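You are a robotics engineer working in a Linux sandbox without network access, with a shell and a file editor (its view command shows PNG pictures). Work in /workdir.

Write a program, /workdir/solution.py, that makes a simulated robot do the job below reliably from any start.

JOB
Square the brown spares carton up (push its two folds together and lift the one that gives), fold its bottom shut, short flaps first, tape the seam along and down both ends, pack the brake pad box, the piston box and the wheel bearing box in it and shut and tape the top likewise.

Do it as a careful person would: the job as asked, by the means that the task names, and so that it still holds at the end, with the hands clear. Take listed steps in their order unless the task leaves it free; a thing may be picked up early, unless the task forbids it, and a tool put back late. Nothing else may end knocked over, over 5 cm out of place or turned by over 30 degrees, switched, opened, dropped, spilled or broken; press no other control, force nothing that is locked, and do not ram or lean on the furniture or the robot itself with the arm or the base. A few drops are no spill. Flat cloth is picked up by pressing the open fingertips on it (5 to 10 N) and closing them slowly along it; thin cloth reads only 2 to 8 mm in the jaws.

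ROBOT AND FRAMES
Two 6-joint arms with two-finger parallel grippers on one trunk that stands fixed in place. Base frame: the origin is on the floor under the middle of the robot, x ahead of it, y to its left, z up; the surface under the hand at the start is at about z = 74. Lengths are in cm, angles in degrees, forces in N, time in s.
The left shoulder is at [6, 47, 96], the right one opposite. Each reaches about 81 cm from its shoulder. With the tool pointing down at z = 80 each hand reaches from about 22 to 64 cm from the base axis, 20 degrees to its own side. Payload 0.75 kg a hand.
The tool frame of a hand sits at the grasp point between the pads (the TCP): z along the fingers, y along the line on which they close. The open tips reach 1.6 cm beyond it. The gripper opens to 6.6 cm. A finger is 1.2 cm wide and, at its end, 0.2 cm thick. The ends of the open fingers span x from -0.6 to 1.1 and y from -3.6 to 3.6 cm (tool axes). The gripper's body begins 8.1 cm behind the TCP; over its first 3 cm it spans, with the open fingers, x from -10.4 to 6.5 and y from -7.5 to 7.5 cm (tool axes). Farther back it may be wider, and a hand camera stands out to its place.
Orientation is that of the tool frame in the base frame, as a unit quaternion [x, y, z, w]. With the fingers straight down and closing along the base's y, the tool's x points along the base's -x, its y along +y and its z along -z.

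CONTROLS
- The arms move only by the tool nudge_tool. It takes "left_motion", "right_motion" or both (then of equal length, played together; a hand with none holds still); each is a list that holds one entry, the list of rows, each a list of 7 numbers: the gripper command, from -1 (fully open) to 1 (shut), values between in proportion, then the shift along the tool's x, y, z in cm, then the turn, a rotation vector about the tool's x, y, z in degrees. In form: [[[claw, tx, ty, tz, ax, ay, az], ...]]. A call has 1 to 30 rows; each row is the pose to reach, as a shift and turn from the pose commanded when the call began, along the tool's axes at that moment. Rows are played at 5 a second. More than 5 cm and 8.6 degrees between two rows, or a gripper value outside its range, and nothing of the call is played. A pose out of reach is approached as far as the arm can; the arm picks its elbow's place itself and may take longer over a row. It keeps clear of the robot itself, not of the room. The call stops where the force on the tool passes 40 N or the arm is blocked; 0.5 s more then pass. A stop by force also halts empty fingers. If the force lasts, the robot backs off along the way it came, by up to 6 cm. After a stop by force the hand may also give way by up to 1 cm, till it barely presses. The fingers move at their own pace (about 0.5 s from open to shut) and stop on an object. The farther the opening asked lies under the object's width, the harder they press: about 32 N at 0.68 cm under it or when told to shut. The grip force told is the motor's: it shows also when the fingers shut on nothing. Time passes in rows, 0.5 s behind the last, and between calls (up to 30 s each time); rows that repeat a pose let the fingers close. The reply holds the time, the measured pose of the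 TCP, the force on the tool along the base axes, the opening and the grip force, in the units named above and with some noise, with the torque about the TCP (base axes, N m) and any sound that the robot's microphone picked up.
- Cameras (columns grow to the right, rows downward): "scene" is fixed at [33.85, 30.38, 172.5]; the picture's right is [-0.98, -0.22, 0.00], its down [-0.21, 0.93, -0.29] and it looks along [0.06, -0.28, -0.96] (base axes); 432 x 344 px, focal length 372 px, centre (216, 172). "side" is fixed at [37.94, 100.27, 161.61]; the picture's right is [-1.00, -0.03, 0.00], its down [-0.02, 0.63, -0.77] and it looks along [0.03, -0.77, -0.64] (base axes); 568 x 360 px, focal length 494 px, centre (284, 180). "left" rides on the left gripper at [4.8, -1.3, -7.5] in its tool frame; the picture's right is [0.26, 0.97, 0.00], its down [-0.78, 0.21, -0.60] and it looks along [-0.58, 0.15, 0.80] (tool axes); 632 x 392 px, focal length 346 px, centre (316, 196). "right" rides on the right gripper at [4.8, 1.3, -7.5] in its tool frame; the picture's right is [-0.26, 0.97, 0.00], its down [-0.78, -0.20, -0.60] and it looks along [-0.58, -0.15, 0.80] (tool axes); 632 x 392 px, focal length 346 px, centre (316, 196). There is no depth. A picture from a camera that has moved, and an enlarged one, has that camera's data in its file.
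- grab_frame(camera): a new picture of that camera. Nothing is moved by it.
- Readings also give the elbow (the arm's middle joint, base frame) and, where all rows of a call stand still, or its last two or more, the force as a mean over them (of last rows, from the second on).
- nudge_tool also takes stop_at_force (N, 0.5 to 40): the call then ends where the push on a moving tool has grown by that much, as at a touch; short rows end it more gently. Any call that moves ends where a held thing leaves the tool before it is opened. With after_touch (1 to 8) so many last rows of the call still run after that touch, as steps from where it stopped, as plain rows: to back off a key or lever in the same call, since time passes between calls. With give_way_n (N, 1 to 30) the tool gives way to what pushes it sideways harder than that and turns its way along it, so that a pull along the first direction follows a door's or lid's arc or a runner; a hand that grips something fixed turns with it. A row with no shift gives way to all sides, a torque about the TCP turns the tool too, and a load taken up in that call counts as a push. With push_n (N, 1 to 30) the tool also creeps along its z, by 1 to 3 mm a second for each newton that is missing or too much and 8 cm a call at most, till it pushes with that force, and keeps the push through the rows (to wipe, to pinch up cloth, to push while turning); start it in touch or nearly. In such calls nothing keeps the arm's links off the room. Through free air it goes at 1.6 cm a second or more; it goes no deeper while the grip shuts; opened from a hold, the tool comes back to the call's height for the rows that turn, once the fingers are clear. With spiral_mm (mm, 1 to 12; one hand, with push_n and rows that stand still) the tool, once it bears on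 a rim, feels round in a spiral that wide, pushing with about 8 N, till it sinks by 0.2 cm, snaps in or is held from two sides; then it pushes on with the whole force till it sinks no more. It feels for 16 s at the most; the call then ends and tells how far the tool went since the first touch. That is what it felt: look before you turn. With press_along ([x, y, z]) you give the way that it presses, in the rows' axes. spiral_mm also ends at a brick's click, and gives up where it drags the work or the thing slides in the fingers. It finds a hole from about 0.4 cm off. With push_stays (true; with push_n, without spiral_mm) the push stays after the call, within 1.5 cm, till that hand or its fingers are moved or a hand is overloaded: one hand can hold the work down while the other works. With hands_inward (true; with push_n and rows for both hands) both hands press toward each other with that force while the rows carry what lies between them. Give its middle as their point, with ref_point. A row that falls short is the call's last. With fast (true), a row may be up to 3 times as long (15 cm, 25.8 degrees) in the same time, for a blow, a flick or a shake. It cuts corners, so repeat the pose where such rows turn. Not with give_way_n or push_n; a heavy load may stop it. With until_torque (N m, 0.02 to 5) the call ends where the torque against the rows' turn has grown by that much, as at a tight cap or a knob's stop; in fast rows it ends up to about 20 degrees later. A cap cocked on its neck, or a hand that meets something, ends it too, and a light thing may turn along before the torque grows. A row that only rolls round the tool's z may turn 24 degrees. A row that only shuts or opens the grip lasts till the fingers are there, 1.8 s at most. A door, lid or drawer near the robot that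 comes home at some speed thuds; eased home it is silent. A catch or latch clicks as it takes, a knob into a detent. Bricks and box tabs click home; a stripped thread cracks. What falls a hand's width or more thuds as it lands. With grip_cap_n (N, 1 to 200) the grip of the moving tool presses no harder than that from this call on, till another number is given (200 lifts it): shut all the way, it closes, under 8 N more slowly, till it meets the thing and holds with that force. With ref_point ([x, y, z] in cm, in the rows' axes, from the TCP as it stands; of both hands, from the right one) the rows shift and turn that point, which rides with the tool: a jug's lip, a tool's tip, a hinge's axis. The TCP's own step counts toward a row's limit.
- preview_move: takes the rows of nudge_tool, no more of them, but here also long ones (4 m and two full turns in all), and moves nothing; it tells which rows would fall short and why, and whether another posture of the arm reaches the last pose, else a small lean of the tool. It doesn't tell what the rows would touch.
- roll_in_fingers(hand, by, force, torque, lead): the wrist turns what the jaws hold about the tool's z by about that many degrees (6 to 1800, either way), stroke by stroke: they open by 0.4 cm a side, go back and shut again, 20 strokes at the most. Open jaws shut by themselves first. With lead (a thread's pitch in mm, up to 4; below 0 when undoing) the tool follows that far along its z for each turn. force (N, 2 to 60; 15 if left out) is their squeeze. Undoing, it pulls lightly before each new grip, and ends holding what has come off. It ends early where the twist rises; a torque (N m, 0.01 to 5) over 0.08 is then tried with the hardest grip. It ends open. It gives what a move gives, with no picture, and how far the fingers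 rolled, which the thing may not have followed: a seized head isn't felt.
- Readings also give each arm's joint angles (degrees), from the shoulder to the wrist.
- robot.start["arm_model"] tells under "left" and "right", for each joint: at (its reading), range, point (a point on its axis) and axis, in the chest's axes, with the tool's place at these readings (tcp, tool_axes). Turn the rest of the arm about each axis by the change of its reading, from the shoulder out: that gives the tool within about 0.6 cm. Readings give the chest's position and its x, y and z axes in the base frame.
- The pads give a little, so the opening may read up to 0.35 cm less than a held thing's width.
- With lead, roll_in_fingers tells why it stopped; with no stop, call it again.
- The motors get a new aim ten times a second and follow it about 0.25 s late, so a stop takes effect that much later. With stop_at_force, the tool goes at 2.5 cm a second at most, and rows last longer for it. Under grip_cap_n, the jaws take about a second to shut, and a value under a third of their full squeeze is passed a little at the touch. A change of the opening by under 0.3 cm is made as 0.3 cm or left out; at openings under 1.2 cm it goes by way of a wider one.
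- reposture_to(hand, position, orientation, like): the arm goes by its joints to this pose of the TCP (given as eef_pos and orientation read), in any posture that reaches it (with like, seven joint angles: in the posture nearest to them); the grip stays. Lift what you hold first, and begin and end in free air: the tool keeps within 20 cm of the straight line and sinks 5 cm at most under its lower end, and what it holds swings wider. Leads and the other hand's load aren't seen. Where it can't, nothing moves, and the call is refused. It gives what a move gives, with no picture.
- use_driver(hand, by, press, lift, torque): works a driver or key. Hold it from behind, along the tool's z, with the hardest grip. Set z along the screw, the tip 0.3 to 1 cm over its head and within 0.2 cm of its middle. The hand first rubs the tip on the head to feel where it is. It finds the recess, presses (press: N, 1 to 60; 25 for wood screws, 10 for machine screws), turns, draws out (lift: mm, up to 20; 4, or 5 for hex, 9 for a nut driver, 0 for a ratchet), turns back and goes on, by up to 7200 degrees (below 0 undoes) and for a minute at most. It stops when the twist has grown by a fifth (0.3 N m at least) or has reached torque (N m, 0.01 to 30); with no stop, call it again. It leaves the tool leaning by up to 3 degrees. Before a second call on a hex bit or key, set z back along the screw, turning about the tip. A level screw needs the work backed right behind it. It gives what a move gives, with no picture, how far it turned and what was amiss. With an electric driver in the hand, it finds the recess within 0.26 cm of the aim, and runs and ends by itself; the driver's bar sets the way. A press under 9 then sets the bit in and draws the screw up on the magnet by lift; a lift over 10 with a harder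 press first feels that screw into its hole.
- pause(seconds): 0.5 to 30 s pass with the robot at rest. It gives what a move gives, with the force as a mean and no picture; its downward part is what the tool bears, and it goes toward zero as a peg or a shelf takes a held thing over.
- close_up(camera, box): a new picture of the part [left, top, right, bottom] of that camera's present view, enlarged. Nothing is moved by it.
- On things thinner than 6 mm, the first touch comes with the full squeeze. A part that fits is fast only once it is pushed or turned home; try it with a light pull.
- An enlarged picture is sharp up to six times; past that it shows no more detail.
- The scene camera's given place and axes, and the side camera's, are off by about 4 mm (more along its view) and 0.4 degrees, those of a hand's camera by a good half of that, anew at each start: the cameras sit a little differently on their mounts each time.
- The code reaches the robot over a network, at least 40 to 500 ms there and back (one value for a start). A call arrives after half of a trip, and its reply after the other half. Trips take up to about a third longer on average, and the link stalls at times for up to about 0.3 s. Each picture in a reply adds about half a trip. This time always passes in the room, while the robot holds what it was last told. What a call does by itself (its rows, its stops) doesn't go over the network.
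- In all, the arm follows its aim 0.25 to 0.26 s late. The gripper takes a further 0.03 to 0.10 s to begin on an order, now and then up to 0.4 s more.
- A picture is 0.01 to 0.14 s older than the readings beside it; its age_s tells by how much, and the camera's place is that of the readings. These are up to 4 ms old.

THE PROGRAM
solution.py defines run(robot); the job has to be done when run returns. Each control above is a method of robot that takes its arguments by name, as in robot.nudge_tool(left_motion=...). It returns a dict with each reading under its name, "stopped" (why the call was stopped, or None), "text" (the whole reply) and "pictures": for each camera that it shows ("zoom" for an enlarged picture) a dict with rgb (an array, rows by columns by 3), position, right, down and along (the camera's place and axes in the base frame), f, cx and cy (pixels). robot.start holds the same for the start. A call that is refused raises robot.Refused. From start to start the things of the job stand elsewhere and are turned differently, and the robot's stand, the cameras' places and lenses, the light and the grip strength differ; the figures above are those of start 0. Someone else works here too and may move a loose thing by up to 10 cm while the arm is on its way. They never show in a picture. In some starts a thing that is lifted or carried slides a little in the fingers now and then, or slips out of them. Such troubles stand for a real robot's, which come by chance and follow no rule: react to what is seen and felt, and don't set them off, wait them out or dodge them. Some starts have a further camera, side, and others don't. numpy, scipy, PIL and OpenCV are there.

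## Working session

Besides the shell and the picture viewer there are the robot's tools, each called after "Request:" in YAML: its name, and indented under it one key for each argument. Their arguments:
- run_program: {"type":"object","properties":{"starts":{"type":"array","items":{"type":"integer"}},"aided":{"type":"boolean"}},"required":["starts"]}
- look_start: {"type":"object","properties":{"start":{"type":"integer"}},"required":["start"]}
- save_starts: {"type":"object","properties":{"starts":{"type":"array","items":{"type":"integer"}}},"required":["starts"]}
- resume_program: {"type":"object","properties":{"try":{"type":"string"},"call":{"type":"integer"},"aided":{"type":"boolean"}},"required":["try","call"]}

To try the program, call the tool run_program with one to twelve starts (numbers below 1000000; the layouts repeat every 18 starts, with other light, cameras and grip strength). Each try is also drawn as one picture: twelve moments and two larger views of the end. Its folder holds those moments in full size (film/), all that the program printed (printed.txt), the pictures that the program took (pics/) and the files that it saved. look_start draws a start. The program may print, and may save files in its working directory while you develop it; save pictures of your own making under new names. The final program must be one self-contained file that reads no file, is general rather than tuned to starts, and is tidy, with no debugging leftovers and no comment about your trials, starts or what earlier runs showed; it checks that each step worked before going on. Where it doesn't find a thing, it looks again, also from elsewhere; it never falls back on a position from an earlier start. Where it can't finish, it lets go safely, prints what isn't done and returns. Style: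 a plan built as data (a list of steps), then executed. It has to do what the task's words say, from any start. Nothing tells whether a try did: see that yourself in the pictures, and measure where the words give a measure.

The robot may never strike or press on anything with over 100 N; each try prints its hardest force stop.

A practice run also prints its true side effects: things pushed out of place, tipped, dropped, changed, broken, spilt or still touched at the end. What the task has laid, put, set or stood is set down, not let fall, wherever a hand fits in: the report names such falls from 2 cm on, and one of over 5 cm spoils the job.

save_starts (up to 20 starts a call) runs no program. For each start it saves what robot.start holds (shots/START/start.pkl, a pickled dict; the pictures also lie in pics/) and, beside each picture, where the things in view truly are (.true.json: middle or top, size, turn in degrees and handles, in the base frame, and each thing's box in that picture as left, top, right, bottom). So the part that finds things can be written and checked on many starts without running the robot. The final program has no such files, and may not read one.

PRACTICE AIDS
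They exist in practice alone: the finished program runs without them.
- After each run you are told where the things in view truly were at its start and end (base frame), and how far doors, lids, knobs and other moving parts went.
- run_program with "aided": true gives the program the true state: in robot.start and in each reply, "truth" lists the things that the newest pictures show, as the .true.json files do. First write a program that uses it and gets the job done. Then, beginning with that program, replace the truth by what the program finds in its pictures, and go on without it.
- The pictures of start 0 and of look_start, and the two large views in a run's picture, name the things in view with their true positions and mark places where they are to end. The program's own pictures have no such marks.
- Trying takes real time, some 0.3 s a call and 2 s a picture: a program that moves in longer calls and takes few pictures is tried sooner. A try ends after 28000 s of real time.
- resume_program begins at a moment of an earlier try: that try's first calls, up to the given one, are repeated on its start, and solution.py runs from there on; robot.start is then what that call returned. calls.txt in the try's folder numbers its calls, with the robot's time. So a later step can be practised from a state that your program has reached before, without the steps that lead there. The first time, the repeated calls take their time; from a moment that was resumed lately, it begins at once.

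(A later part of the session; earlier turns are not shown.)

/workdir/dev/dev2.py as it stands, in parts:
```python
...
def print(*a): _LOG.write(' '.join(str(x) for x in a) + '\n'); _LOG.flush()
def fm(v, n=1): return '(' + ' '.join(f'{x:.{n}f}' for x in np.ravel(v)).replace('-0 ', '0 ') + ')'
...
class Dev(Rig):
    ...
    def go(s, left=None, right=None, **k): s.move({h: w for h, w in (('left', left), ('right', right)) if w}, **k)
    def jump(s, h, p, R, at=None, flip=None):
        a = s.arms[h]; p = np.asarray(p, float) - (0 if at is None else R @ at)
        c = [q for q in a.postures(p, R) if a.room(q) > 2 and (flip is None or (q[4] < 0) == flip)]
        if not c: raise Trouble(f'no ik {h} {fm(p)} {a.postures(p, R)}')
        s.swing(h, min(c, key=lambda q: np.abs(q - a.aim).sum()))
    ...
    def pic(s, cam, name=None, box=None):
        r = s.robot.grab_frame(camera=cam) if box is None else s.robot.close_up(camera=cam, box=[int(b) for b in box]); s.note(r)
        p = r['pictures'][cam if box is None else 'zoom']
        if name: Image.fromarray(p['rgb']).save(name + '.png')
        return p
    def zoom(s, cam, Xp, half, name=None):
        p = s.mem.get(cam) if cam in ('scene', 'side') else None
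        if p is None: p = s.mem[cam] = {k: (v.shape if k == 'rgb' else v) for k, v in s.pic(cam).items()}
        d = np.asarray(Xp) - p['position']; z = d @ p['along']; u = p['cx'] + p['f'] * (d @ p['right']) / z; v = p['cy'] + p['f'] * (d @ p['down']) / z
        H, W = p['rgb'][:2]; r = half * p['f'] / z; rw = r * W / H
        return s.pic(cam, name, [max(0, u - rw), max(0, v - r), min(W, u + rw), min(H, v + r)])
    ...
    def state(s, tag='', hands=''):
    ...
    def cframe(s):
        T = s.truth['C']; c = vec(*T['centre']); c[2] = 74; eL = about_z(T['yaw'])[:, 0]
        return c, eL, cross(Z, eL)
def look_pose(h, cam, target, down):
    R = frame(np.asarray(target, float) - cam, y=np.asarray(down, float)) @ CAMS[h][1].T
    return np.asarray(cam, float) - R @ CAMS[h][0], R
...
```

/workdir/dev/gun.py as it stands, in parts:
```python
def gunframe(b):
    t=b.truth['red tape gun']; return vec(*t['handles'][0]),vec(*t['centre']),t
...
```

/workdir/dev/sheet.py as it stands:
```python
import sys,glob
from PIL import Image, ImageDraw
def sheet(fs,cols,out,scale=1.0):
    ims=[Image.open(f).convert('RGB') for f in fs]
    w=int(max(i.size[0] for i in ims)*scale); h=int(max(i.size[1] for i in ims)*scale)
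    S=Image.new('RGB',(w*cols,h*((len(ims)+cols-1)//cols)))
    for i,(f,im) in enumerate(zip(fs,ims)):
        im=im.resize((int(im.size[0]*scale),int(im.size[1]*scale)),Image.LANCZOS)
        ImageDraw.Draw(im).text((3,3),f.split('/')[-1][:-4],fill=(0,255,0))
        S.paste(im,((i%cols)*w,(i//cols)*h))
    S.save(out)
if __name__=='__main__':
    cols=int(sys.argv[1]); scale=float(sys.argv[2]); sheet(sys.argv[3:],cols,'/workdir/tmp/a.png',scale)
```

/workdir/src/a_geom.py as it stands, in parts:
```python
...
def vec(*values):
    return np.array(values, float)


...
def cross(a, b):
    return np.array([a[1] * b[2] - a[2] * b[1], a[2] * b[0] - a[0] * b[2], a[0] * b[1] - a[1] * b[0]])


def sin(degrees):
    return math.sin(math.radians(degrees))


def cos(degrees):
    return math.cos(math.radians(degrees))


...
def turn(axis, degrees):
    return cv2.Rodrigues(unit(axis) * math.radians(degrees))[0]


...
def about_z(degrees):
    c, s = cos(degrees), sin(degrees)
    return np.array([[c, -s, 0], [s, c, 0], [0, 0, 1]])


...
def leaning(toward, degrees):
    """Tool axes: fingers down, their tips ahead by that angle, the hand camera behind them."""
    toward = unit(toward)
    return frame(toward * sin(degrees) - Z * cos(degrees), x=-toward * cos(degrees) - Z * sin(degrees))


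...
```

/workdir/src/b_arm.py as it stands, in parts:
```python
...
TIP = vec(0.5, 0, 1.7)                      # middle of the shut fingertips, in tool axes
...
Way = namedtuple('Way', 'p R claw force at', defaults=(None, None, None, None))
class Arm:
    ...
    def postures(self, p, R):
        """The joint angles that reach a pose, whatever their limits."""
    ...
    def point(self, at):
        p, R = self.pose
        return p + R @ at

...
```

```bash
cd /workdir && cat dev/dev2.py dev/gun.py dev/mk.sh dev/last.sh
```

```text
# ---------------------------------------------------------------- dev helpers
import pickle, os, sys, time, traceback
from PIL import Image
np.set_printoptions(precision=2, suppress=True, linewidth=160)
_LOG = open('log.txt', 'w')
def print(*a): _LOG.write(' '.join(str(x) for x in a) + '\n'); _LOG.flush()
def fm(v, n=1): return '(' + ' '.join(f'{x:.{n}f}' for x in np.ravel(v)).replace('-0 ', '0 ') + ')'
FROM = None
OFF0 = {'left': vec(-0.71, -0.24, 0.40, 1.09, 1.81, -0.28), 'right': vec(-0.48, 0.08, -0.09, 3.37, 0.12, -1.55)}
COMMON0 = vec(0.65, -0.35, -0.1)
SHIFT0 = {'left': vec(0.07, 0.22, 0.05) + COMMON0, 'right': vec(-0.02, -0.25, -0.01) + COMMON0}
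MOUNT0 = {'left': vec(-0.03, -0.02, -0.01, 0.09, 0.15, 0.09), 'right': vec(0.33, 0.10, 0.02, 0.30, -0.19, -0.50)}
CAMS = {'left': (vec(4.8, -1.3, -7.5), frame(vec(-0.58, 0.15, 0.80), x=vec(0.26, 0.97, 0))),
        'right': (vec(4.8, 1.3, -7.5), frame(vec(-0.58, -0.15, 0.80), x=vec(-0.26, 0.97, 0)))}
def _box(x0, x1, y0, y1, z0, z1, n=4):
    return np.array([(x, y, z) for x in np.linspace(x0, x1, n) for y in np.linspace(y0, y1, n + 2) for z in (z0, z1)])
BODY = np.vstack([_box(-2, 2, -7.5, 7.5, -7.2, -9.7), _box(-11.4, -4, -2.5, 2.5, -9, -13.3), _box(4.2, 6.2, -3, 3, -7, -9), _box(-3, 3, -3, 3, -12, -20), _box(-2.8, 2.8, -2.6, 2.6, -4.6, -7)])
def boxdist(P, c, R, half):
    d = np.abs((P - c) @ R) - half
    return np.linalg.norm(np.maximum(d, 0), axis=1) + np.minimum(d.max(1), 0)
class Dev(Rig):
    def __init__(s, robot):
        s.truth = {}; s.hist = {}; s.mem = {}; s.ready = False; s.ignore = set()
        super().__init__(robot)
        if FROM:
            s.hist = pickle.load(open(f'/workdir/runs/{FROM}/state.pkl', 'rb')); t = robot.start['clock']
            k = min(s.hist, key=lambda x: abs(x - t)); arms, tr, s.mem = pickle.loads(s.hist[k]); s.truth = {**tr, **s.truth}
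            for h in HANDS: s.arms[h].__dict__.update(arms[h])
            s.hist = {a: v for a, v in s.hist.items() if a <= k}; print('resumed', t, k); s.take(robot.start)
        else:
            for h in HANDS: s.arms[h].offset = OFF0[h].copy(); s.arms[h].shift = SHIFT0[h]; s.arms[h].mount = MOUNT0[h]; s.resync(s.arms[h])
        s.ready = True
    def note(s, r):
        for t in r.get('truth', []) or []: s.truth[t['name'].replace('brown spares carton', 'C')] = t
        ex = [f'{k}={r[k]}' for k in r if 'cx and cy' not in k and not k.startswith(('stops so', 'left_', 'right_', 'chest', 'left joints', 'right joints')) and k not in ('stopped', 'text', 'clock', 'truth', 'pictures', 'arm_model', 'taken')]
        if ex: print('   >>', r.get('clock'), ex)
    def take(s, r):
        s.note(r); return super().take(r)
    def save(s):
        s.hist[s.reply['clock']] = pickle.dumps(({h: dict(a.__dict__) for h, a in s.arms.items()}, s.truth, s.mem)); pickle.dump(s.hist, open('state.pkl', 'wb'))
    def send(s, poses, **o):
        try: super().send(poses, **o)
        finally: s.save()
    def swing(s, h, q):
        super().swing(h, q); s.save()
    def play(s, rows, **o):
        for h, st in rows.items():
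            worst = {}
            for q, *_ in st:
                p, R = s.arms[h].pose_of(q); P = p + BODY @ R.T; d = {'table': P[:, 2].min() - 74, 'robot': boxdist(P, vec(-3, 0, 63), np.eye(3), vec(20, 90, 20)).min()}
                for n, t in s.truth.items():
                    if n in s.ignore or 'size' not in t or 'centre' not in t or n == 'C': continue
                    c = vec(*t['centre']); Rt = about_z(t['yaw'])
                    if 'gun' in n:
                        d[n] = min(boxdist(P, c + Rt @ vec(2.6, 1.25, 0), Rt, vec(4.5, 4.5, 2.9)).min(), boxdist(P, c + Rt @ vec(-9.4, -1.7, 0), Rt, vec(6, 1, 1.6)).min(), boxdist(P, c + Rt @ vec(12, -4, 0), Rt, vec(3.4, 2.3, 2.9)).min())
                    elif n == 'leaflet':
                        Rl = Rt @ turn(X, -28 if (Rt @ Y)[0] > 0 else 28); d[n] = boxdist(P, c - 2.7 * Rt[:, 1] * np.sign(Rt[0, 1]), Rl, vec(21, 0.2, 15)).min()
                    else: d[n] = boxdist(P, c, Rt, vec(*t['size']) / 2).min()
                for n, v in d.items(): worst[n] = min(worst.get(n, 99), v)
            bad = {n: round(v, 1) for n, v in worst.items() if v < 0.2}
            if bad:
                print('COLLISION', h, bad)
                if min(bad.values()) < -0.1: raise Trouble('collision')
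        super().play(rows, **o)
    def go(s, left=None, right=None, **k): s.move({h: w for h, w in (('left', left), ('right', right)) if w}, **k)
    def jump(s, h, p, R, at=None, flip=None):
        a = s.arms[h]; p = np.asarray(p, float) - (0 if at is None else R @ at)
        c = [q for q in a.postures(p, R) if a.room(q) > 2 and (flip is None or (q[4] < 0) == flip)]
        if not c: raise Trouble(f'no ik {h} {fm(p)} {a.postures(p, R)}')
        s.swing(h, min(c, key=lambda q: np.abs(q - a.aim).sum()))
    def ik(s, h, p, R, at=None):
        a = s.arms[h]; p = np.asarray(p, float) - (0 if at is None else R @ at)
        c = [q for q in a.postures(p, R) if a.room(q) > 2]
        if not c: raise Trouble(f'no ik {h} {fm(p)} {a.postures(p, R)}')
        return min(c, key=lambda q: np.abs(q - a.aim).sum())
    def pic(s, cam, name=None, box=None):
        r = s.robot.grab_frame(camera=cam) if box is None else s.robot.close_up(camera=cam, box=[int(b) for b in box]); s.note(r)
        p = r['pictures'][cam if box is None else 'zoom']
        if name: Image.fromarray(p['rgb']).save(name + '.png')
        return p
    def zoom(s, cam, Xp, half, name=None):
        p = s.mem.get(cam) if cam in ('scene', 'side') else None
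        if p is None: p = s.mem[cam] = {k: (v.shape if k == 'rgb' else v) for k, v in s.pic(cam).items()}
        d = np.asarray(Xp) - p['position']; z = d @ p['along']; u = p['cx'] + p['f'] * (d @ p['right']) / z; v = p['cy'] + p['f'] * (d @ p['down']) / z
        H, W = p['rgb'][:2]; r = half * p['f'] / z; rw = r * W / H
        return s.pic(cam, name, [max(0, u - rw), max(0, v - r), min(W, u + rw), min(H, v + r)])
    def snap(s, name, Xp=(42, 0, 82), half=25):
        s.zoom('scene', Xp, half, name + 'a'); s.zoom('side', Xp, half, name + 'b')
    def state(s, tag='', hands=''):
        T = s.truth; o = f'[{s.reply["clock"]:.1f}] {tag} '
        if 'C' in T: o += f"C{fm(T['C']['centre'])} y{T['C']['yaw']:.0f} t{T['C']['tilt']} "
        o += 'W' + fm([T['C ' + k]['now'] for k in ('left wall', 'right wall') if 'C ' + k in T][:1], 1)
        for e in ('bottom', 'top'):
            o += ' ' + e[0] + fm([T.get(f'C {k} {e} flap', {'now': np.nan})['now'] for k in ('left', 'right', 'front', 'back')], 0)
        for h in hands:
            h = {'l': 'left', 'r': 'right'}[h]; a = s.arms[h]; p, R = a.pose_of(a.aim); m = a.point(a.at)
            o += f" |{h[0]}{fm(m)} e{fm(m - p - R @ a.at)} F{fm(s.reply.get(h + '_mean force', s.reply[h + '_contact_force']), 0)}"
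        print(o.replace('-0)', '0)'))
    def cframe(s):
        T = s.truth['C']; c = vec(*T['centre']); c[2] = 74; eL = about_z(T['yaw'])[:, 0]
        return c, eL, cross(Z, eL)
def look_pose(h, cam, target, down):
    R = frame(np.asarray(target, float) - cam, y=np.asarray(down, float)) @ CAMS[h][1].T
    return np.asarray(cam, float) - R @ CAMS[h][0], R
def run(robot):
    try: main(Dev(robot))
    except Trouble as e: print('TROUBLE', e, traceback.format_exc().split('in main')[0][-12:])
def gunframe(b):
    t=b.truth['red tape gun']; return vec(*t['handles'][0]),vec(*t['centre']),t
def gunrel(b,tag=''):
    H,C,t=gunframe(b); p,R=b.arms['right'].pose
    h=R.T@(H-p); d=R.T@(C-H)
    print(f'  gun {tag} h{fm(h)} piv {math.degrees(math.atan2(d[2],-d[0])):.0f} wob {math.degrees(math.asin(d[1]/np.linalg.norm(d)))-10.25:.1f} yaw{t["yaw"]} tilt{t["tilt"]} z{t["foot_top_z"]} w{b.width("right")} M{b.reply["right_moment"]}')
def gunmodel(b):
    H,C,t=gunframe(b); p,R=b.arms['right'].pose
    h=R.T@(H-p); d=R.T@(C-H); u=unit(vec(d[0],0,d[2])); h[1]=0
    b.mem['roller']=h+23.75*u-3.55*Y; b.mem['G']=np.column_stack([u,Y,cross(u,Y)]); b.arms['right'].load=(0.4,h+11*u+1.5*Y)
def gunR(b,travel,psi):
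    u=-(Z*cos(psi)+travel*sin(psi)); v=-travel*cos(psi)+Z*sin(psi)
    return np.column_stack([u,v,cross(u,v)])@b.mem['G'].T
#!/bin/bash
cd /workdir; cat src/a_geom.py src/b_arm.py dev/dev2.py "$@" > solution.py; python3 -m py_compile solution.py && echo ok
#!/bin/bash
# last.sh cols scale glob : log + sheet of newest run
cd /workdir; R=$(ls -d runs/* | sort -t/ -k2 -n | tail -1); cut -c1-220 $R/log.txt; [ -n "$3" ] && ls $R/$3 >/dev/null 2>&1 && python3 dev/sheet.py $1 $2 $R/$3; true
```

```bash
cd /workdir && cat dev/e22.py dev/e23.py dev/e27.py dev/e24.py dev/e25.py; tail -20 runs/046_start0/calls.txt; cat runs/046_start0/log.txt | cut -c1-200
```

```text
FROM='028_start0'
LEAD=vec(0,0,1.7); TRAIL=vec(1,0,1.7)
def trial(b,aA,aC,F,tag,hA=0):
    b.zoom('scene',(44,-12,75),25); c,eL,eH=b.cframe(); A=c-10.5*eL; C=c+25.5*eL; B=c+10.5*eL
    RA=leaning(eL,aA); RC=leaning(-eL,aC); zA=sin(aA)-0.25+hA; zC=sin(aC)-0.1
    b.go(left=[Way(A-1.5*eL+(zA+0.2)*Z,RA,SHUT,at=LEAD)],right=[Way(C+1.5*eL+(zC+0.2)*Z,RC,SHUT,at=LEAD)],speed=2)
    def both(f,dz=0,**k): b.go(left=[Way(A+zA*Z,RA,force=-f/8*Z+f*eL,at=LEAD)],right=[Way(C+(zC+dz)*Z-(15-math.sqrt(225-dz*dz))*eL,RC,force=-f*eL,at=LEAD)],**k)
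    both(0,speed=0.4); b.state('contact','lr')
    for k in range(1,4): both(F*k/3,hold=1)
    b.state('push','lr')
    both(F,0.8,speed=0.2,hold=1); b.zoom('scene',c,25); b.state('lift1','lr')
    both(F,1.8,speed=0.25,hold=1); b.zoom('side',c+7*eL,16,tag); b.state('lift2','lr')
    if b.truth['C left wall']['now']>4: raise Trouble('opened')
    both(F,0,speed=0.4); both(F/2,hold=1); both(0)
    b.go(left=[Way(A-2*eL+Z,RA,at=LEAD)],right=[Way(C+2*eL+Z,RC,at=LEAD)],speed=1)
def main(b):
    b.jump('left',vec(44,8,86),leaning(-Y,20),flip=False); b.jump('right',vec(42,-36,86),leaning(Y,15),flip=False)
    trial(b,22,15,10,'a0')
    trial(b,22,15,14,'a1')
    trial(b,22,15,17,'a2')
FROM='036_start0'
LEAD=vec(0,0,1.7); TRAIL=vec(1,0,1.7)
def main(b):
    b.zoom('scene',(44,-12,80),25); c,eL,eH=b.cframe(); A=c-10.5*eL; B=c+10.5*eL
    def ways(th,f):
        aA=np.interp(th,[20,90],[22,40]); aC=np.interp(th,[20,90,140],[15,30,40])
        return Way(A+(sin(aA)-0.25)*Z-0.3*sin(th)*eL,leaning(eL,aA),force=-1.5*Z+f*eL,at=LEAD),Way(B+15*(cos(th)*eL+sin(th)*Z)+0.1*eL+np.interp(th,[10,60,90],[-0.35,-0.35,0])*Z,leaning(-eL,aC),force=-f*eL,at=LEAD)
    def arc(ths,fs,**k):
        w=[ways(t,f) for t,f in zip(ths,fs)]; b.go(left=[x[0] for x in w],right=[x[1] for x in w],**k)
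    def look(tag): b.zoom('side',c+8*Z,18,tag); b.state(tag,'lr')
    arc([12,16,22,30,40],[10,10,9,8,6],speed=0.8); look('a040')
    arc([50,60,70,80,88],[5,4,3,2,1],speed=1.5); look('a090')
    c,eL,eH=b.cframe(); B=c+10.5*eL
    b.go(left=[Way(A-8*eL+4*Z,None,at=LEAD),Way(A-18*eL+22*Z-5*eH,None,at=LEAD)],right=[ways(88,1)[1]])
    def top(th,v=3,up=0): return Way(B+15*(cos(th)*eL+sin(th)*Z)+(0.6+up)*Z,leaning(-eL,np.interp(th,[90,150],[30,40])),force=-v*Z,at=LEAD)
    for m in (140,165):
        b.go(right=[top(t) for t in np.linspace(95,m,6)],speed=1.5,hold=3); look(f'b{m}a')
        b.go(right=[top(t) for t in np.linspace(m,90,6)],speed=1.5); b.state('','r')
        b.go(right=[top(90,0,2)],speed=1,hold=5); look(f'b{m}b'); w=b.truth['C left wall']['now']
        if abs(w-90)>20: break
        B=b.cframe()[0]+10.5*eL
        b.go(right=[top(w,0,2),top(w)],speed=1)
FROM='044_start0'
LEAD=vec(0,0,1.7); TRAIL=vec(1,0,1.7)
def main(b):
    b.zoom('scene',(44,-12,80),25); c,eL,eH=b.cframe(); A=c-10.5*eL; B=c+10.5*eL
    def look(tag): b.zoom('side',c+8*Z,18,tag); b.state(tag,'lr')
    L=b.arms['left'].point(LEAD); r=(B-L)@eL; print(r); Bh=L+r*eL; Bh[2]=74.35
    def low(d,f=1.5):
        u=cos(d)*eL-sin(d)*Z; return Way(Bh-r*u+0.1*Z,leaning(eL,54),force=f*u,at=LEAD)
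    top=Way(B+15.15*Z,leaning(-eL,30),force=-7*Z,at=LEAD)
    b.go(left=[low(0)],right=[top])
    for m in (20,40):
        b.go(left=[low(d) for d in np.linspace(m-15,m,4)],speed=1); look(f'a{m}')
    b.go(left=[low(d,1) for d in np.linspace(35,0,8)],speed=1.5); look('b')
    b.go(left=[Way(L-4*eL+1*Z,None,at=LEAD)]); b.go(right=[Way(B+18*Z,None,at=LEAD)],speed=1,hold=3); look('c')
    b.take(b.robot.pause(seconds=20)); look('d')
def main(b):
    b.jump('left',vec(36,22,98),DOWN); b.jump('right',vec(32,-45,95),leaning(X,30)); b.pic('right')
    H,C,t=gunframe(b); g=H+vec(0.3,0,0.2); R=leaning(X,52); b.ignore.add('red tape gun')
    b.glide('right',b.ik('right',g+5*Z,R)); b.state('','r'); print(b.arms['right'].aim,b.arms['right'].joints)
    b.go(right=[Way(g,R,-0.5)],speed=1.5); b.state('','r')
    b.go(right=[Way(g,R,SHUT)],hold=4); b.pic('right','a0'); gunrel(b,'grip')
    for k,(dz,l) in enumerate([(8,45),(16,30),(23,10),(30,0)]):
        b.glide('right',b.ik('right',g+dz*Z+dz/6*X,leaning(X,l)),3); b.zoom('side',g+vec(8,0,dz/2),20,f'a{k+1}'); gunrel(b,dz); b.state('','r')
    p=g+30*Z+5*X
    for a in (-30,30,60,0):
        b.go(right=[Way(p,turn(X,a)@DOWN)]); b.zoom('side',g+vec(8,0,20),20); gunrel(b,f'roll{a}')
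    for a in (-15,15,30,0):
        b.go(right=[Way(p,leaning(X,a))]); b.zoom('side',g+vec(8,0,20),20); gunrel(b,f'lean{a}')
    b.pic('right','a5')
FROM='039_start0'
def main(b):
    b.ignore.add('red tape gun'); b.zoom('side',(42,-44,95),20); gunmodel(b); RO=b.mem['roller']; print(RO)
    c,eL,eH=b.cframe(); R=gunR(b,eL,30); P=lambda s,z: c+s*eL+(2.2+z)*Z
    L=c-2*eL-9*eH+1.0*Z; RL=leaning(unit(eL+eH),30)
    b.go(left=[Way(L+8*Z,RL,SHUT,at=TIP),Way(L,RL,force=-8*Z,at=TIP)],right=[Way(P(8,10),R,at=RO),Way(P(8,2),R,at=RO)],speed=2); b.zoom('side',P(8,5),12,'a0'); b.state('air','lr'); gunrel(b)
    b.go(right=[Way(P(8,0),R,force=-4*Z,at=RO)],speed=0.5,hold=3); b.zoom('side',P(8,5),12,'a1'); b.state('press','lr'); gunrel(b)
    for k,s in enumerate((12,18,23)):
        b.go(right=[Way(P(s,0),R,force=-4*Z,at=RO)],speed=0.7); b.zoom('side',P(s-4,5),12,f'a{k+2}'); b.state(f's{s}','lr'); gunrel(b)
    b.go(right=[Way(P(23,4),R,at=RO)],speed=0.7); b.zoom('side',P(18,5),12,'a5'); b.state('up','lr'); gunrel(b)
32 53.6 s nudge_tool
33 54.0 s close_up
34 57.7 s nudge_tool
35 58.0 s close_up
36 61.2 s nudge_tool
37 61.6 s close_up
38 63.8 s nudge_tool
39 64.2 s close_up
40 65.6 s nudge_tool
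41 68.1 s nudge_tool
42 68.5 s close_up
43 71.3 s nudge_tool
44 71.7 s close_up
45 76.1 s nudge_tool
46 76.5 s close_up
47 78.2 s nudge_tool
48 80.2 s nudge_tool
49 80.6 s close_up
50 101.8 s pause
51 102.2 s close_up
resumed 63.8 63.8
21.34876765260997
[68.1] a20 C(44.4 -7.2 77.9) y-97 t21 W(110.7) b(0 0 0 0) t(0 0 0 0) |l(45.5 2.9 81.3) e(-0.3 -0.1 -0.4) F(1 0 -5) |r(43.6 -17.2 89.1) e(0.4 -0.3 -0.1) F(-3 -4 11)
[71.3] a40 C(44.2 -8.9 80.8) y-97 t39 W(129.9) b(0 0 0 0) t(0 0 0 0) |l(45.5 -0.5 87.8) e(0.2 0.2 -0.3) F(1 2 -4) |r(43.6 -17.2 88.9) e(0.4 -0.3 -0.2) F(0 -3 11)
[76.1] b C(44.5 -6.4 74.2) y-97 t0 W(90.2) b(0 0 0 0) t(0 0 0 0) |l(46.3 4.4 74.6) e(0.3 0.2 0.1) F(-3 5 3) |r(43.6 -17.1 89.0) e(0.4 -0.2 -0.1) F(0 -2 9)
COLLISION left {'piston box': np.float64(-0.0)}
[80.2] c C(44.4 -6.4 74.2) y-97 t0 W(74.9) b(0 0 0 0) t(0 0 0 0) |l(46.6 8.5 75.6) e(0.1 0.2 0.0) F(4 -2 -4) |r(43.2 -16.8 92.0) e(-0.0 0.1 0.0) F(0 0 -3)
[101.8] d C(44.4 -6.4 74.2) y-97 t0 W(74.9) b(0 0 0 0) t(0 0 0 0) |l(46.5 8.4 76.0) e(0.1 0.1 0.4) F(2 -1 -3) |r(43.3 -16.7 92.6) e(0.1 0.2 0.6) F(1 1 -2)
```

View /workdir/start0/pics/000_side.png

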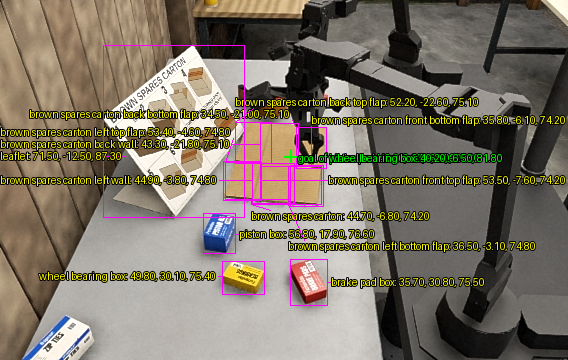

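View /workdir/cal/canon.png

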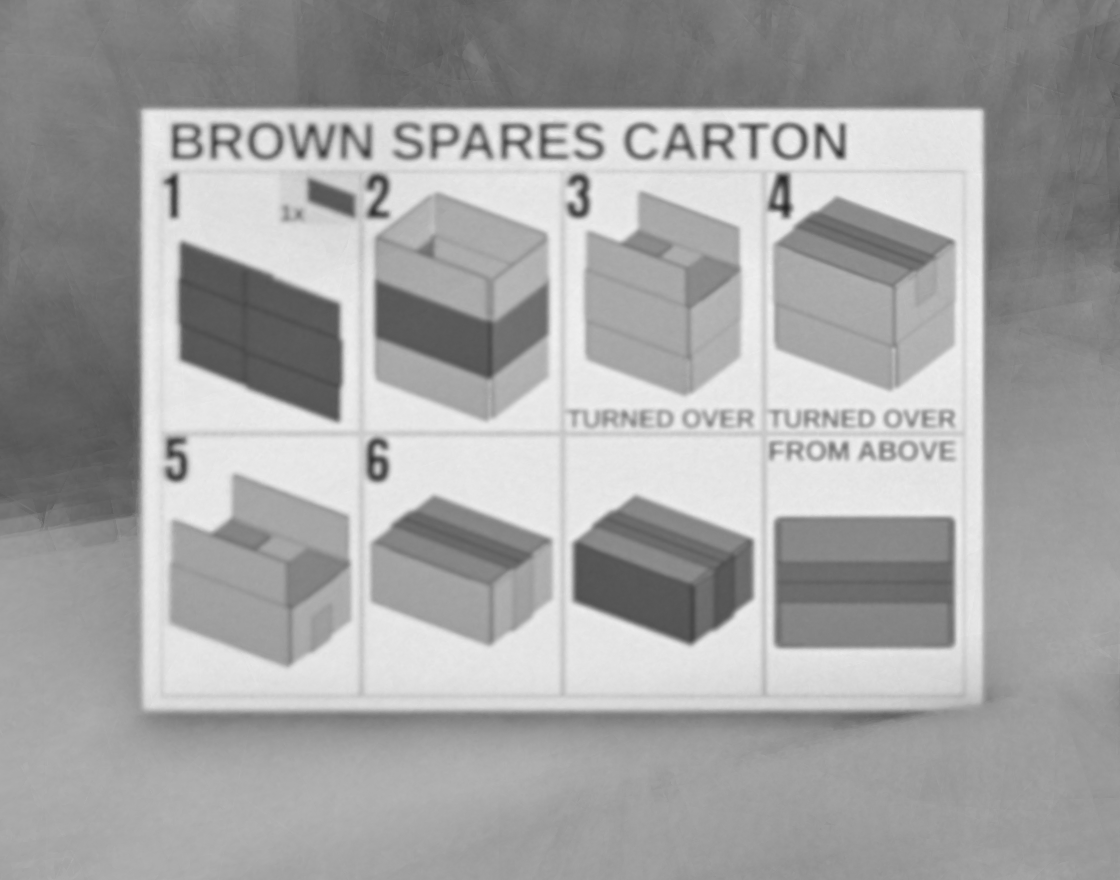

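```bash
cd /workdir && cat > dev/e28.py <<'EOF'
FROM='046_start0'
LEAD=vec(0,0,1.7); TRAIL=vec(1,0,1.7)
def main(b):
    c=vec(44.5,-6.4,74); eL=about_z(-97)[:,0]; eH=cross(Z,eL); B=c+10.5*eL; b.ignore.add('piston box')
    def look(tag): b.zoom('side',c+12*Z,22,tag); b.state(tag,'lr')
    r=21.35; Bh=B+0.75*eH*0; L=b.arms['left'].point(LEAD); Bh=B+((L-B)@eH)*eH; Bh[2]=74.35
    def low(d,f=1.5):
        u=cos(d)*eL-sin(d)*Z; return Way(Bh-r*u+0.1*Z,leaning(eL,54),force=f*u,at=LEAD)
    b.go(left=[low(d) for d in (45,50,55,60)],speed=1); look('a60')
    b.go(left=[low(d,1) for d in np.linspace(55,0,12)],speed=1.5); look('b')
    b.go(left=[Way(Bh-(r+4)*eL+1*Z,None,at=LEAD)]); b.go(right=[Way(B+18*Z,None,at=LEAD)],speed=1,hold=3); look('c')
EOF
dev/mk.sh dev/e28.py
```

```text
ok
```

Request:
resume_program:
  try: "046_start0"
  call: 43
  aided: true

```text
start 0: the program ran to its end; ended at 85 s after 7 calls; force stops 0; side effects: spares gun was pushed out of place; picture: runs/047_start0/film.png
truly, at the start (base frame, cm): brown spares carton middle [44.7, -6.8, 74.2], turned -95.0 degrees; brake pad box middle [35.7, 30.8, 75.5], turned -66.0 degrees; brown spares carton inside top [40.2, -6.5, 81.8], turned -95.0 degrees; piston box middle [56.8, 17.9, 76.6], turned -100.0 degrees; wheel bearing box middle [49.8, 30.1, 75.4], turned -20.0 degrees; brown spares carton left bottom flap middle [36.5, -3.1, 74.8], turned to 0.0 degrees (shut 90.0, open 0.0); brown spares carton front bottom flap middle [35.8, -6.1, 74.2], turned to 0.0 degrees (shut 90.0, open 0.0); brown spares carton left wall middle [44.9, -3.8, 74.8], turned to 2.0 degrees (shut 90.0, open 0.0); brown spares carton back bottom flap middle [34.5, -21.0, 75.1], turned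 to 0.0 degrees (shut 90.0, open 0.0); brown spares carton back wall middle [43.3, -21.8, 75.1], turned to 178.0 degrees (shut 90.0, open 0.0); brown spares carton left top flap middle [53.4, -4.6, 74.8], turned to 0.0 degrees (shut 90.0, open 0.0); brown spares carton front top flap middle [53.5, -7.6, 74.2], turned to 0.0 degrees (shut 90.0, open 0.0); brown spares carton back top flap middle [52.2, -22.6, 75.1], turned to 0.0 degrees (shut 90.0, open 0.0); leaflet middle [71.5, -12.5, 87.3], turned -109.0 degrees
truly, at the end (base frame, cm): brown spares carton middle [46.1, -4.6, 74.2], turned -102.0 degrees; brake pad box middle [35.7, 30.8, 75.5], turned -66.0 degrees; piston box middle [56.8, 17.9, 76.6], turned -100.0 degrees; wheel bearing box middle [49.8, 30.1, 75.4], turned -20.0 degrees; brown spares carton left wall middle [48.1, 4.7, 81.8], turned to 80.8 degrees (shut 90.0, open 0.0); brown spares carton left bottom flap middle [39.8, 6.5, 81.8], turned to 0.0 degrees (shut 90.0, open 0.0); brown spares carton back wall middle [45.6, -6.9, 89.4], turned to 99.2 degrees (shut 90.0, open 0.0); brown spares carton right wall middle [43.5, -16.2, 81.7], turned to 80.8 degrees (shut 90.0, open 0.0); brown spares carton left top flap middle [56.4, 2.9, 81.8], turned to 0.0 degrees (shut 90.0, open 0.0); brown spares carton right bottom flap middle [35.2, -14.3, 81.7], turned to -0.0 degrees (shut 90.0, open 0.0); brown spares carton back bottom flap middle [36.9, -5.0, 89.4], turned to 0.0 degrees (shut 90.0, open 0.0); brown spares carton right top flap middle [51.8, -18.0, 81.7], turned to -0.0 degrees (shut 90.0, open 0.0); brown spares carton back top flap middle [54.3, -8.8, 89.4], turned to 0.0 degrees (shut 90.0, open 0.0); brown spares carton front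 bottom flap middle [37.4, -2.7, 74.2], turned to 0.0 degrees (shut 90.0, open 0.0); brown spares carton front top flap middle [54.8, -6.5, 74.2], turned to 0.0 degrees (shut 90.0, open 0.0); leaflet middle [71.5, -12.5, 87.3], turned -109.0 degrees
truly, parts that move: brown spares carton left bottom flap turns from 90 (shut) to 0 (open) degrees: 0 at the start, 0 to 0 on the way, 0 at the end; brown spares carton front bottom flap turns from 90 (shut) to 0 (open) degrees: 0 at the start, 0 to 0 on the way, 0 at the end; brown spares carton left wall turns from 90 (shut) to 0 (open) degrees: 2 at the start, 2 to 135 on the way, 80.8 at the end; brown spares carton back bottom flap turns from 90 (shut) to 0 (open) degrees: 0 at the start, 0 to 0 on the way, 0 at the end; brown spares carton back wall turns from 90 (shut) to 0 (open) degrees: 178 at the start, 45 to 178 on the way, 99.2 at the end; brown spares carton left top flap turns from 90 (shut) to 0 (open) degrees: 0 at the start, 0 to 0 on the way, 0 at the end; brown spares carton front top flap turns from 90 (shut) to 0 (open) degrees: 0 at the start, 0 to 0 on the way, 0 at the end; brown spares carton back top flap turns from 90 (shut) to 0 (open) degrees: 0 at the start, 0 to 0 on the way, 0 at the end
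```

```bash
cd /workdir && dev/last.sh 3 0.8 '[abc]*.png'
```

```text
resumed 71.3 71.3
[73.9] a60 C(46.0 -9.6 82.5) y-105 t54 W(135.0) b(0 0 0 0) t(0 0 0 0) |l(48.0 -3.6 92.5) e(3.1 2.6 -0.5) F(-3 13 2) |r(44.1 -18.2 88.6) e(0.8 -1.3 -0.5) F(-3 -9 9)
[80.3] b C(46.7 -5.0 74.6) y-103 t2 W(83.8) b(0 0 0 0) t(0 0 0 0) |l(47.7 5.7 74.6) e(1.6 1.3 0.1) F(-2 8 4) |r(44.0 -17.7 88.8) e(0.8 -0.8 -0.4) F(0 -3 11)
[84.3] c C(46.1 -4.6 74.2) y-102 t0 W(80.8) b(0 0 0 0) t(0 0 0 0) |l(46.8 8.5 75.5) e(0.2 0.2 0.1) F(4 -2 -4) |r(43.3 -16.8 92.0) e(0.1 0.0 0.0) F(1 1 -3)
```

View /workdir/tmp/a.png

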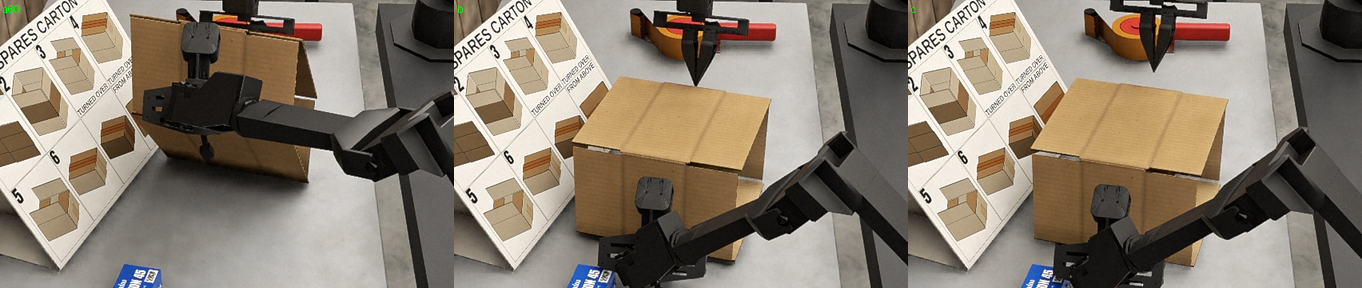

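```bash
cd /workdir; ls runs/039_start0/*.png runs/041_start0/*.png runs/042_start0/*.png runs/027_start0/*.png runs/026_start0/*.png tmp/*.png | head -80
```

```text
runs/026_start0/film.png
runs/027_start0/a0.png
runs/027_start0/a1.png
runs/027_start0/a2.png
runs/027_start0/film.png
runs/039_start0/a0.png
runs/039_start0/a1.png
runs/039_start0/a2.png
runs/039_start0/a3.png
runs/039_start0/a4.png
runs/039_start0/a5.png
runs/039_start0/film.png
runs/041_start0/a0.png
runs/041_start0/a1.png
runs/041_start0/a2.png
runs/041_start0/film.png
runs/042_start0/a0.png
runs/042_start0/a1.png
runs/042_start0/film.png
tmp/a.png
tmp/sheet_scene0.png
tmp/sheet_scene1.png
tmp/sheet_side0.png
tmp/sheet_side1.png
```

```bash
cd /workdir && python3 dev/sheet.py 3 0.9 runs/027_start0/a0.png runs/027_start0/a1.png runs/027_start0/a2.png runs/039_start0/a0.png runs/039_start0/a4.png runs/041_start0/a1.png
```

```text
(no output)
```

View /workdir/tmp/a.png

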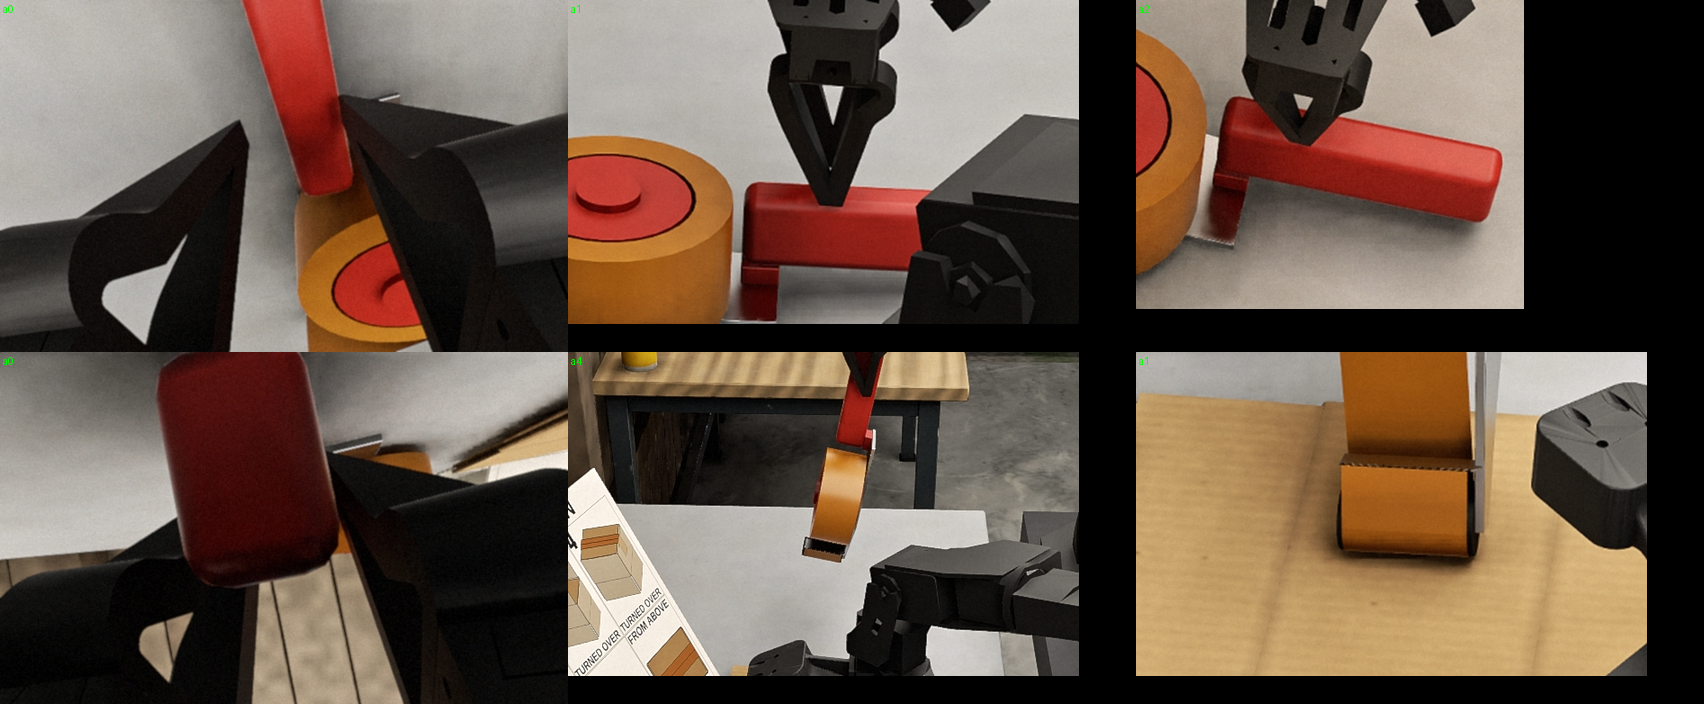

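```bash
cd /workdir && cat > dev/e29.py <<'EOF'
FROM='047_start0'
LEAD=vec(0,0,1.7); TRAIL=vec(1,0,1.7)
def main(b):
    b.zoom('scene',(44,-12,80),25); c,eL,eH=b.cframe(); w=b.truth['C left wall']['now']
    b.go(left=[Way(b.arms['left'].point(LEAD)+10*Z,None,at=LEAD)],right=[Way(b.arms['right'].point(LEAD)+8*Z,None,at=LEAD)])
    H,C,t=gunframe(b); print(H,t['yaw'])
    p,R=look_pose('right',H+vec(14,-2,22),H+vec(17,-2,0),vec(1,0,0)); b.jump('right',p,R); b.pic('right','g0')
    p,R=look_pose('right',H+vec(21,-2.5,16),H+vec(22,-2.5,0),vec(1,0,0)); b.jump('right',p,R); b.pic('right','g1',[216,134,416,258])
    M=c+7.7*Z+7.5*cos(w)*eL; print('M',M,eL)
    for lean in (90,80):
      for h,s in (('left',1),('right',-1)):
        for roll in (0,45,90):
            R=turn(-eL,roll)@leaning(s*eL,lean); p=M-s*12*eL+roll/90*5*Z-R@TIP
            print(lean,h,roll,[fm(q,0) for q in b.arms[h].postures(p,R)])
EOF
dev/mk.sh dev/gun.py dev/e29.py; tail -3 runs/047_start0/calls.txt
```

```text
ok
48 82.2 s nudge_tool
49 84.3 s nudge_tool
50 84.7 s close_up
```

Request:
resume_program:
  try: "047_start0"
  call: 49
  aided: true

```text
start 0: the program ran to its end; ended at 89 s after 4 calls; force stops 0; side effects: spares gun was pushed out of place; picture: runs/048_start0/film.png
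truly, at the start (base frame, cm): brown spares carton middle [44.7, -6.8, 74.2], turned -95.0 degrees; brake pad box middle [35.7, 30.8, 75.5], turned -66.0 degrees; brown spares carton inside top [40.2, -6.5, 81.8], turned -95.0 degrees; piston box middle [56.8, 17.9, 76.6], turned -100.0 degrees; wheel bearing box middle [49.8, 30.1, 75.4], turned -20.0 degrees; brown spares carton left bottom flap middle [36.5, -3.1, 74.8], turned to 0.0 degrees (shut 90.0, open 0.0); brown spares carton front bottom flap middle [35.8, -6.1, 74.2], turned to 0.0 degrees (shut 90.0, open 0.0); brown spares carton left wall middle [44.9, -3.8, 74.8], turned to 2.0 degrees (shut 90.0, open 0.0); brown spares carton back bottom flap middle [34.5, -21.0, 75.1], turned to 0.0 degrees (shut 90.0, open 0.0); brown spares carton back wall middle [43.3, -21.8, 75.1], turned to 178.0 degrees (shut 90.0, open 0.0); brown spares carton left top flap middle [53.4, -4.6, 74.8], turned to 0.0 degrees (shut 90.0, open 0.0); brown spares carton front top flap middle [53.5, -7.6, 74.2], turned to 0.0 degrees (shut 90.0, open 0.0); brown spares carton back top flap middle [52.2, -22.6, 75.1], turned to 0.0 degrees (shut 90.0, open 0.0); leaflet middle [71.5, -12.5, 87.3], turned -109.0 degrees
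truly, at the end (base frame, cm): brown spares carton middle [46.1, -4.6, 74.2], turned -102.0 degrees; brake pad box middle [35.7, 30.8, 75.5], turned -66.0 degrees; piston box middle [56.8, 17.9, 76.6], turned -100.0 degrees; wheel bearing box middle [49.8, 30.1, 75.4], turned -20.0 degrees; brown spares carton left wall middle [48.1, 4.7, 81.8], turned to 80.8 degrees (shut 90.0, open 0.0); brown spares carton left bottom flap middle [39.8, 6.5, 81.8], turned to 0.0 degrees (shut 90.0, open 0.0); brown spares carton left top flap middle [56.4, 2.9, 81.8], turned to 0.0 degrees (shut 90.0, open 0.0); red tape gun middle [44.1, -58.2, 76.9], turned 0.0 degrees; brown spares carton back wall middle [45.6, -6.9, 89.4], turned to 99.2 degrees (shut 90.0, open 0.0); brown spares carton back bottom flap middle [36.9, -5.0, 89.4], turned to 0.0 degrees (shut 90.0, open 0.0); brown spares carton front bottom flap middle [37.4, -2.7, 74.2], turned to 0.0 degrees (shut 90.0, open 0.0); brown spares carton back top flap middle [54.3, -8.8, 89.4], turned to 0.0 degrees (shut 90.0, open 0.0); brown spares carton front top flap middle [54.8, -6.5, 74.2], turned to 0.0 degrees (shut 90.0, open 0.0); brown spares carton right wall middle [43.5, -16.2, 81.7], turned to 80.8 degrees (shut 90.0, open 0.0); brown spares carton right bottom flap middle [35.2, -14.3, 81.7], turned to -0.0 degrees (shut 90.0, open 0.0); brown spares carton right top flap middle [51.8, -18.0, 81.7], turned to -0.0 degrees (shut 90.0, open 0.0)
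truly, parts that move: brown spares carton left bottom flap turns from 90 (shut) to 0 (open) degrees: 0 at the start, 0 to 0 on the way, 0 at the end; brown spares carton front bottom flap turns from 90 (shut) to 0 (open) degrees: 0 at the start, 0 to 0 on the way, 0 at the end; brown spares carton left wall turns from 90 (shut) to 0 (open) degrees: 2 at the start, 2 to 135 on the way, 80.8 at the end; brown spares carton back bottom flap turns from 90 (shut) to 0 (open) degrees: 0 at the start, 0 to 0 on the way, 0 at the end; brown spares carton back wall turns from 90 (shut) to 0 (open) degrees: 178 at the start, 45 to 178 on the way, 99.2 at the end; brown spares carton left top flap turns from 90 (shut) to 0 (open) degrees: 0 at the start, 0 to 0 on the way, 0 at the end; brown spares carton front top flap turns from 90 (shut) to 0 (open) degrees: 0 at the start, 0 to 0 on the way, 0 at the end; brown spares carton back top flap turns from 90 (shut) to 0 (open) degrees: 0 at the start, 0 to 0 on the way, 0 at the end
```

```bash
cd /workdir && dev/last.sh 2 1.2 'g*.png'
```

```text
resumed 84.3 84.3
[ 34.7 -59.9  76.9] 0.0
TROUBLE no ik right (55.7 -62.5 83.9) [] , line 456, 
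```

View /workdir/tmp/a.png

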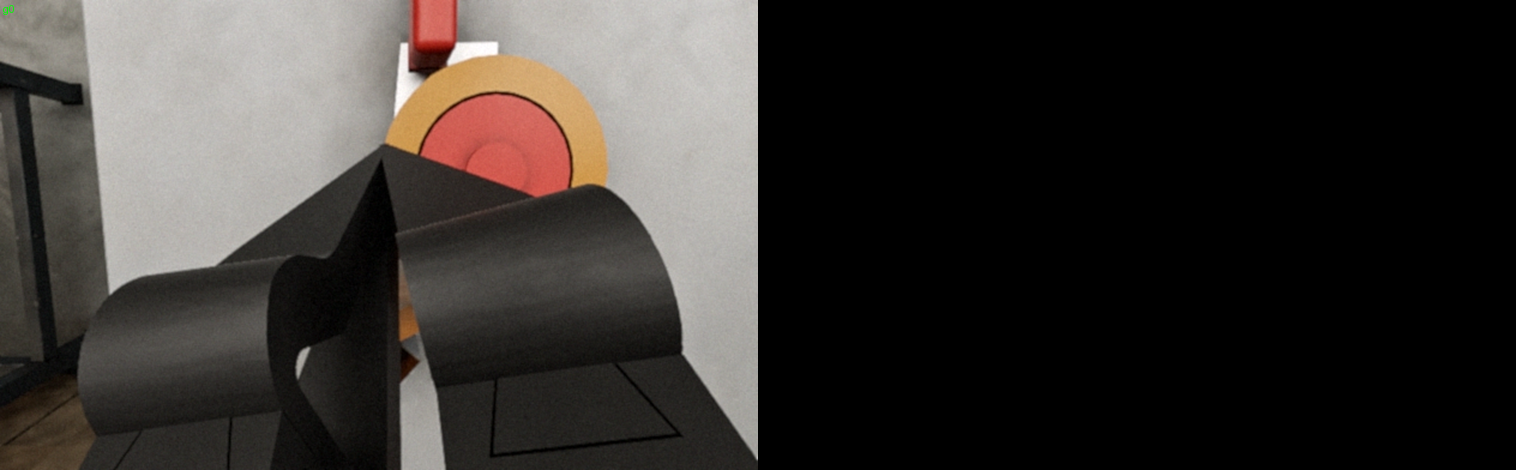

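```bash
cd /workdir && cat > dev/e29.py <<'EOF'
FROM='047_start0'
LEAD=vec(0,0,1.7); TRAIL=vec(1,0,1.7)
def main(b):
    b.zoom('scene',(44,-12,80),25); c,eL,eH=b.cframe(); w=b.truth['C left wall']['now']
    b.go(left=[Way(b.arms['left'].point(LEAD)+10*Z,None,at=LEAD)],right=[Way(b.arms['right'].point(LEAD)+8*Z,None,at=LEAD)])
    H,C,t=gunframe(b)
    b.jump('right',H+vec(18,-2,16),leaning(X,25)); b.pic('right','g0')
    M=c+7.7*Z+7.5*cos(w)*eL; print('M',M,eL)
    S={'left':1,'right':-1}
    def ways(M,eL,roll,gap,f,claw=0.0):
        o={}
        for h,s in S.items():
            R=turn(-eL,roll)@leaning(s*eL,86)
            o[h]=Way(M-s*(10.9+gap)*eL,R,claw,force=s*f*eL,at=TIP)
        return o
    def go(ws,**k): b.go(left=[w['left'] for w in ws],right=[w['right'] for w in ws],**k)
    def look(tag): b.zoom('side',M+5*Z,26,tag); b.state(tag,'lr')
    w0=ways(M+5*Z,eL,0,3,0)
    for h in S: print(h,[fm(q,0) for q in b.arms[h].postures(w0[h].p,w0[h].R)]); b.jump(h,w0[h].p,w0[h].R,at=TIP)
    go([ways(M,eL,0,2,0)]); go([ways(M,eL,0,0,0)],speed=0.7); go([ways(M,eL,0,0,6)],hold=2); look('a0')
    M1=vec(40,-6,74+12.55); e1=-Y
    go([ways(M+9*Z-3*X,eL,20,0,6)],speed=2); look('a1')
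    go([ways(M1+4*Z,e1,90,0,6)],speed=2,spin=5); look('a2')
    go([ways(M1,e1,90,0,6)],speed=1); look('a3')
    go([ways(M1,e1,90,0,0),ways(M1,e1,90,3,0)],speed=1,hold=2); look('a4'); b.zoom('scene',M1,25,'a5'); b.state()
    print(b.truth['C'])
EOF
dev/mk.sh dev/gun.py dev/e29.py
```

```text
ok
```

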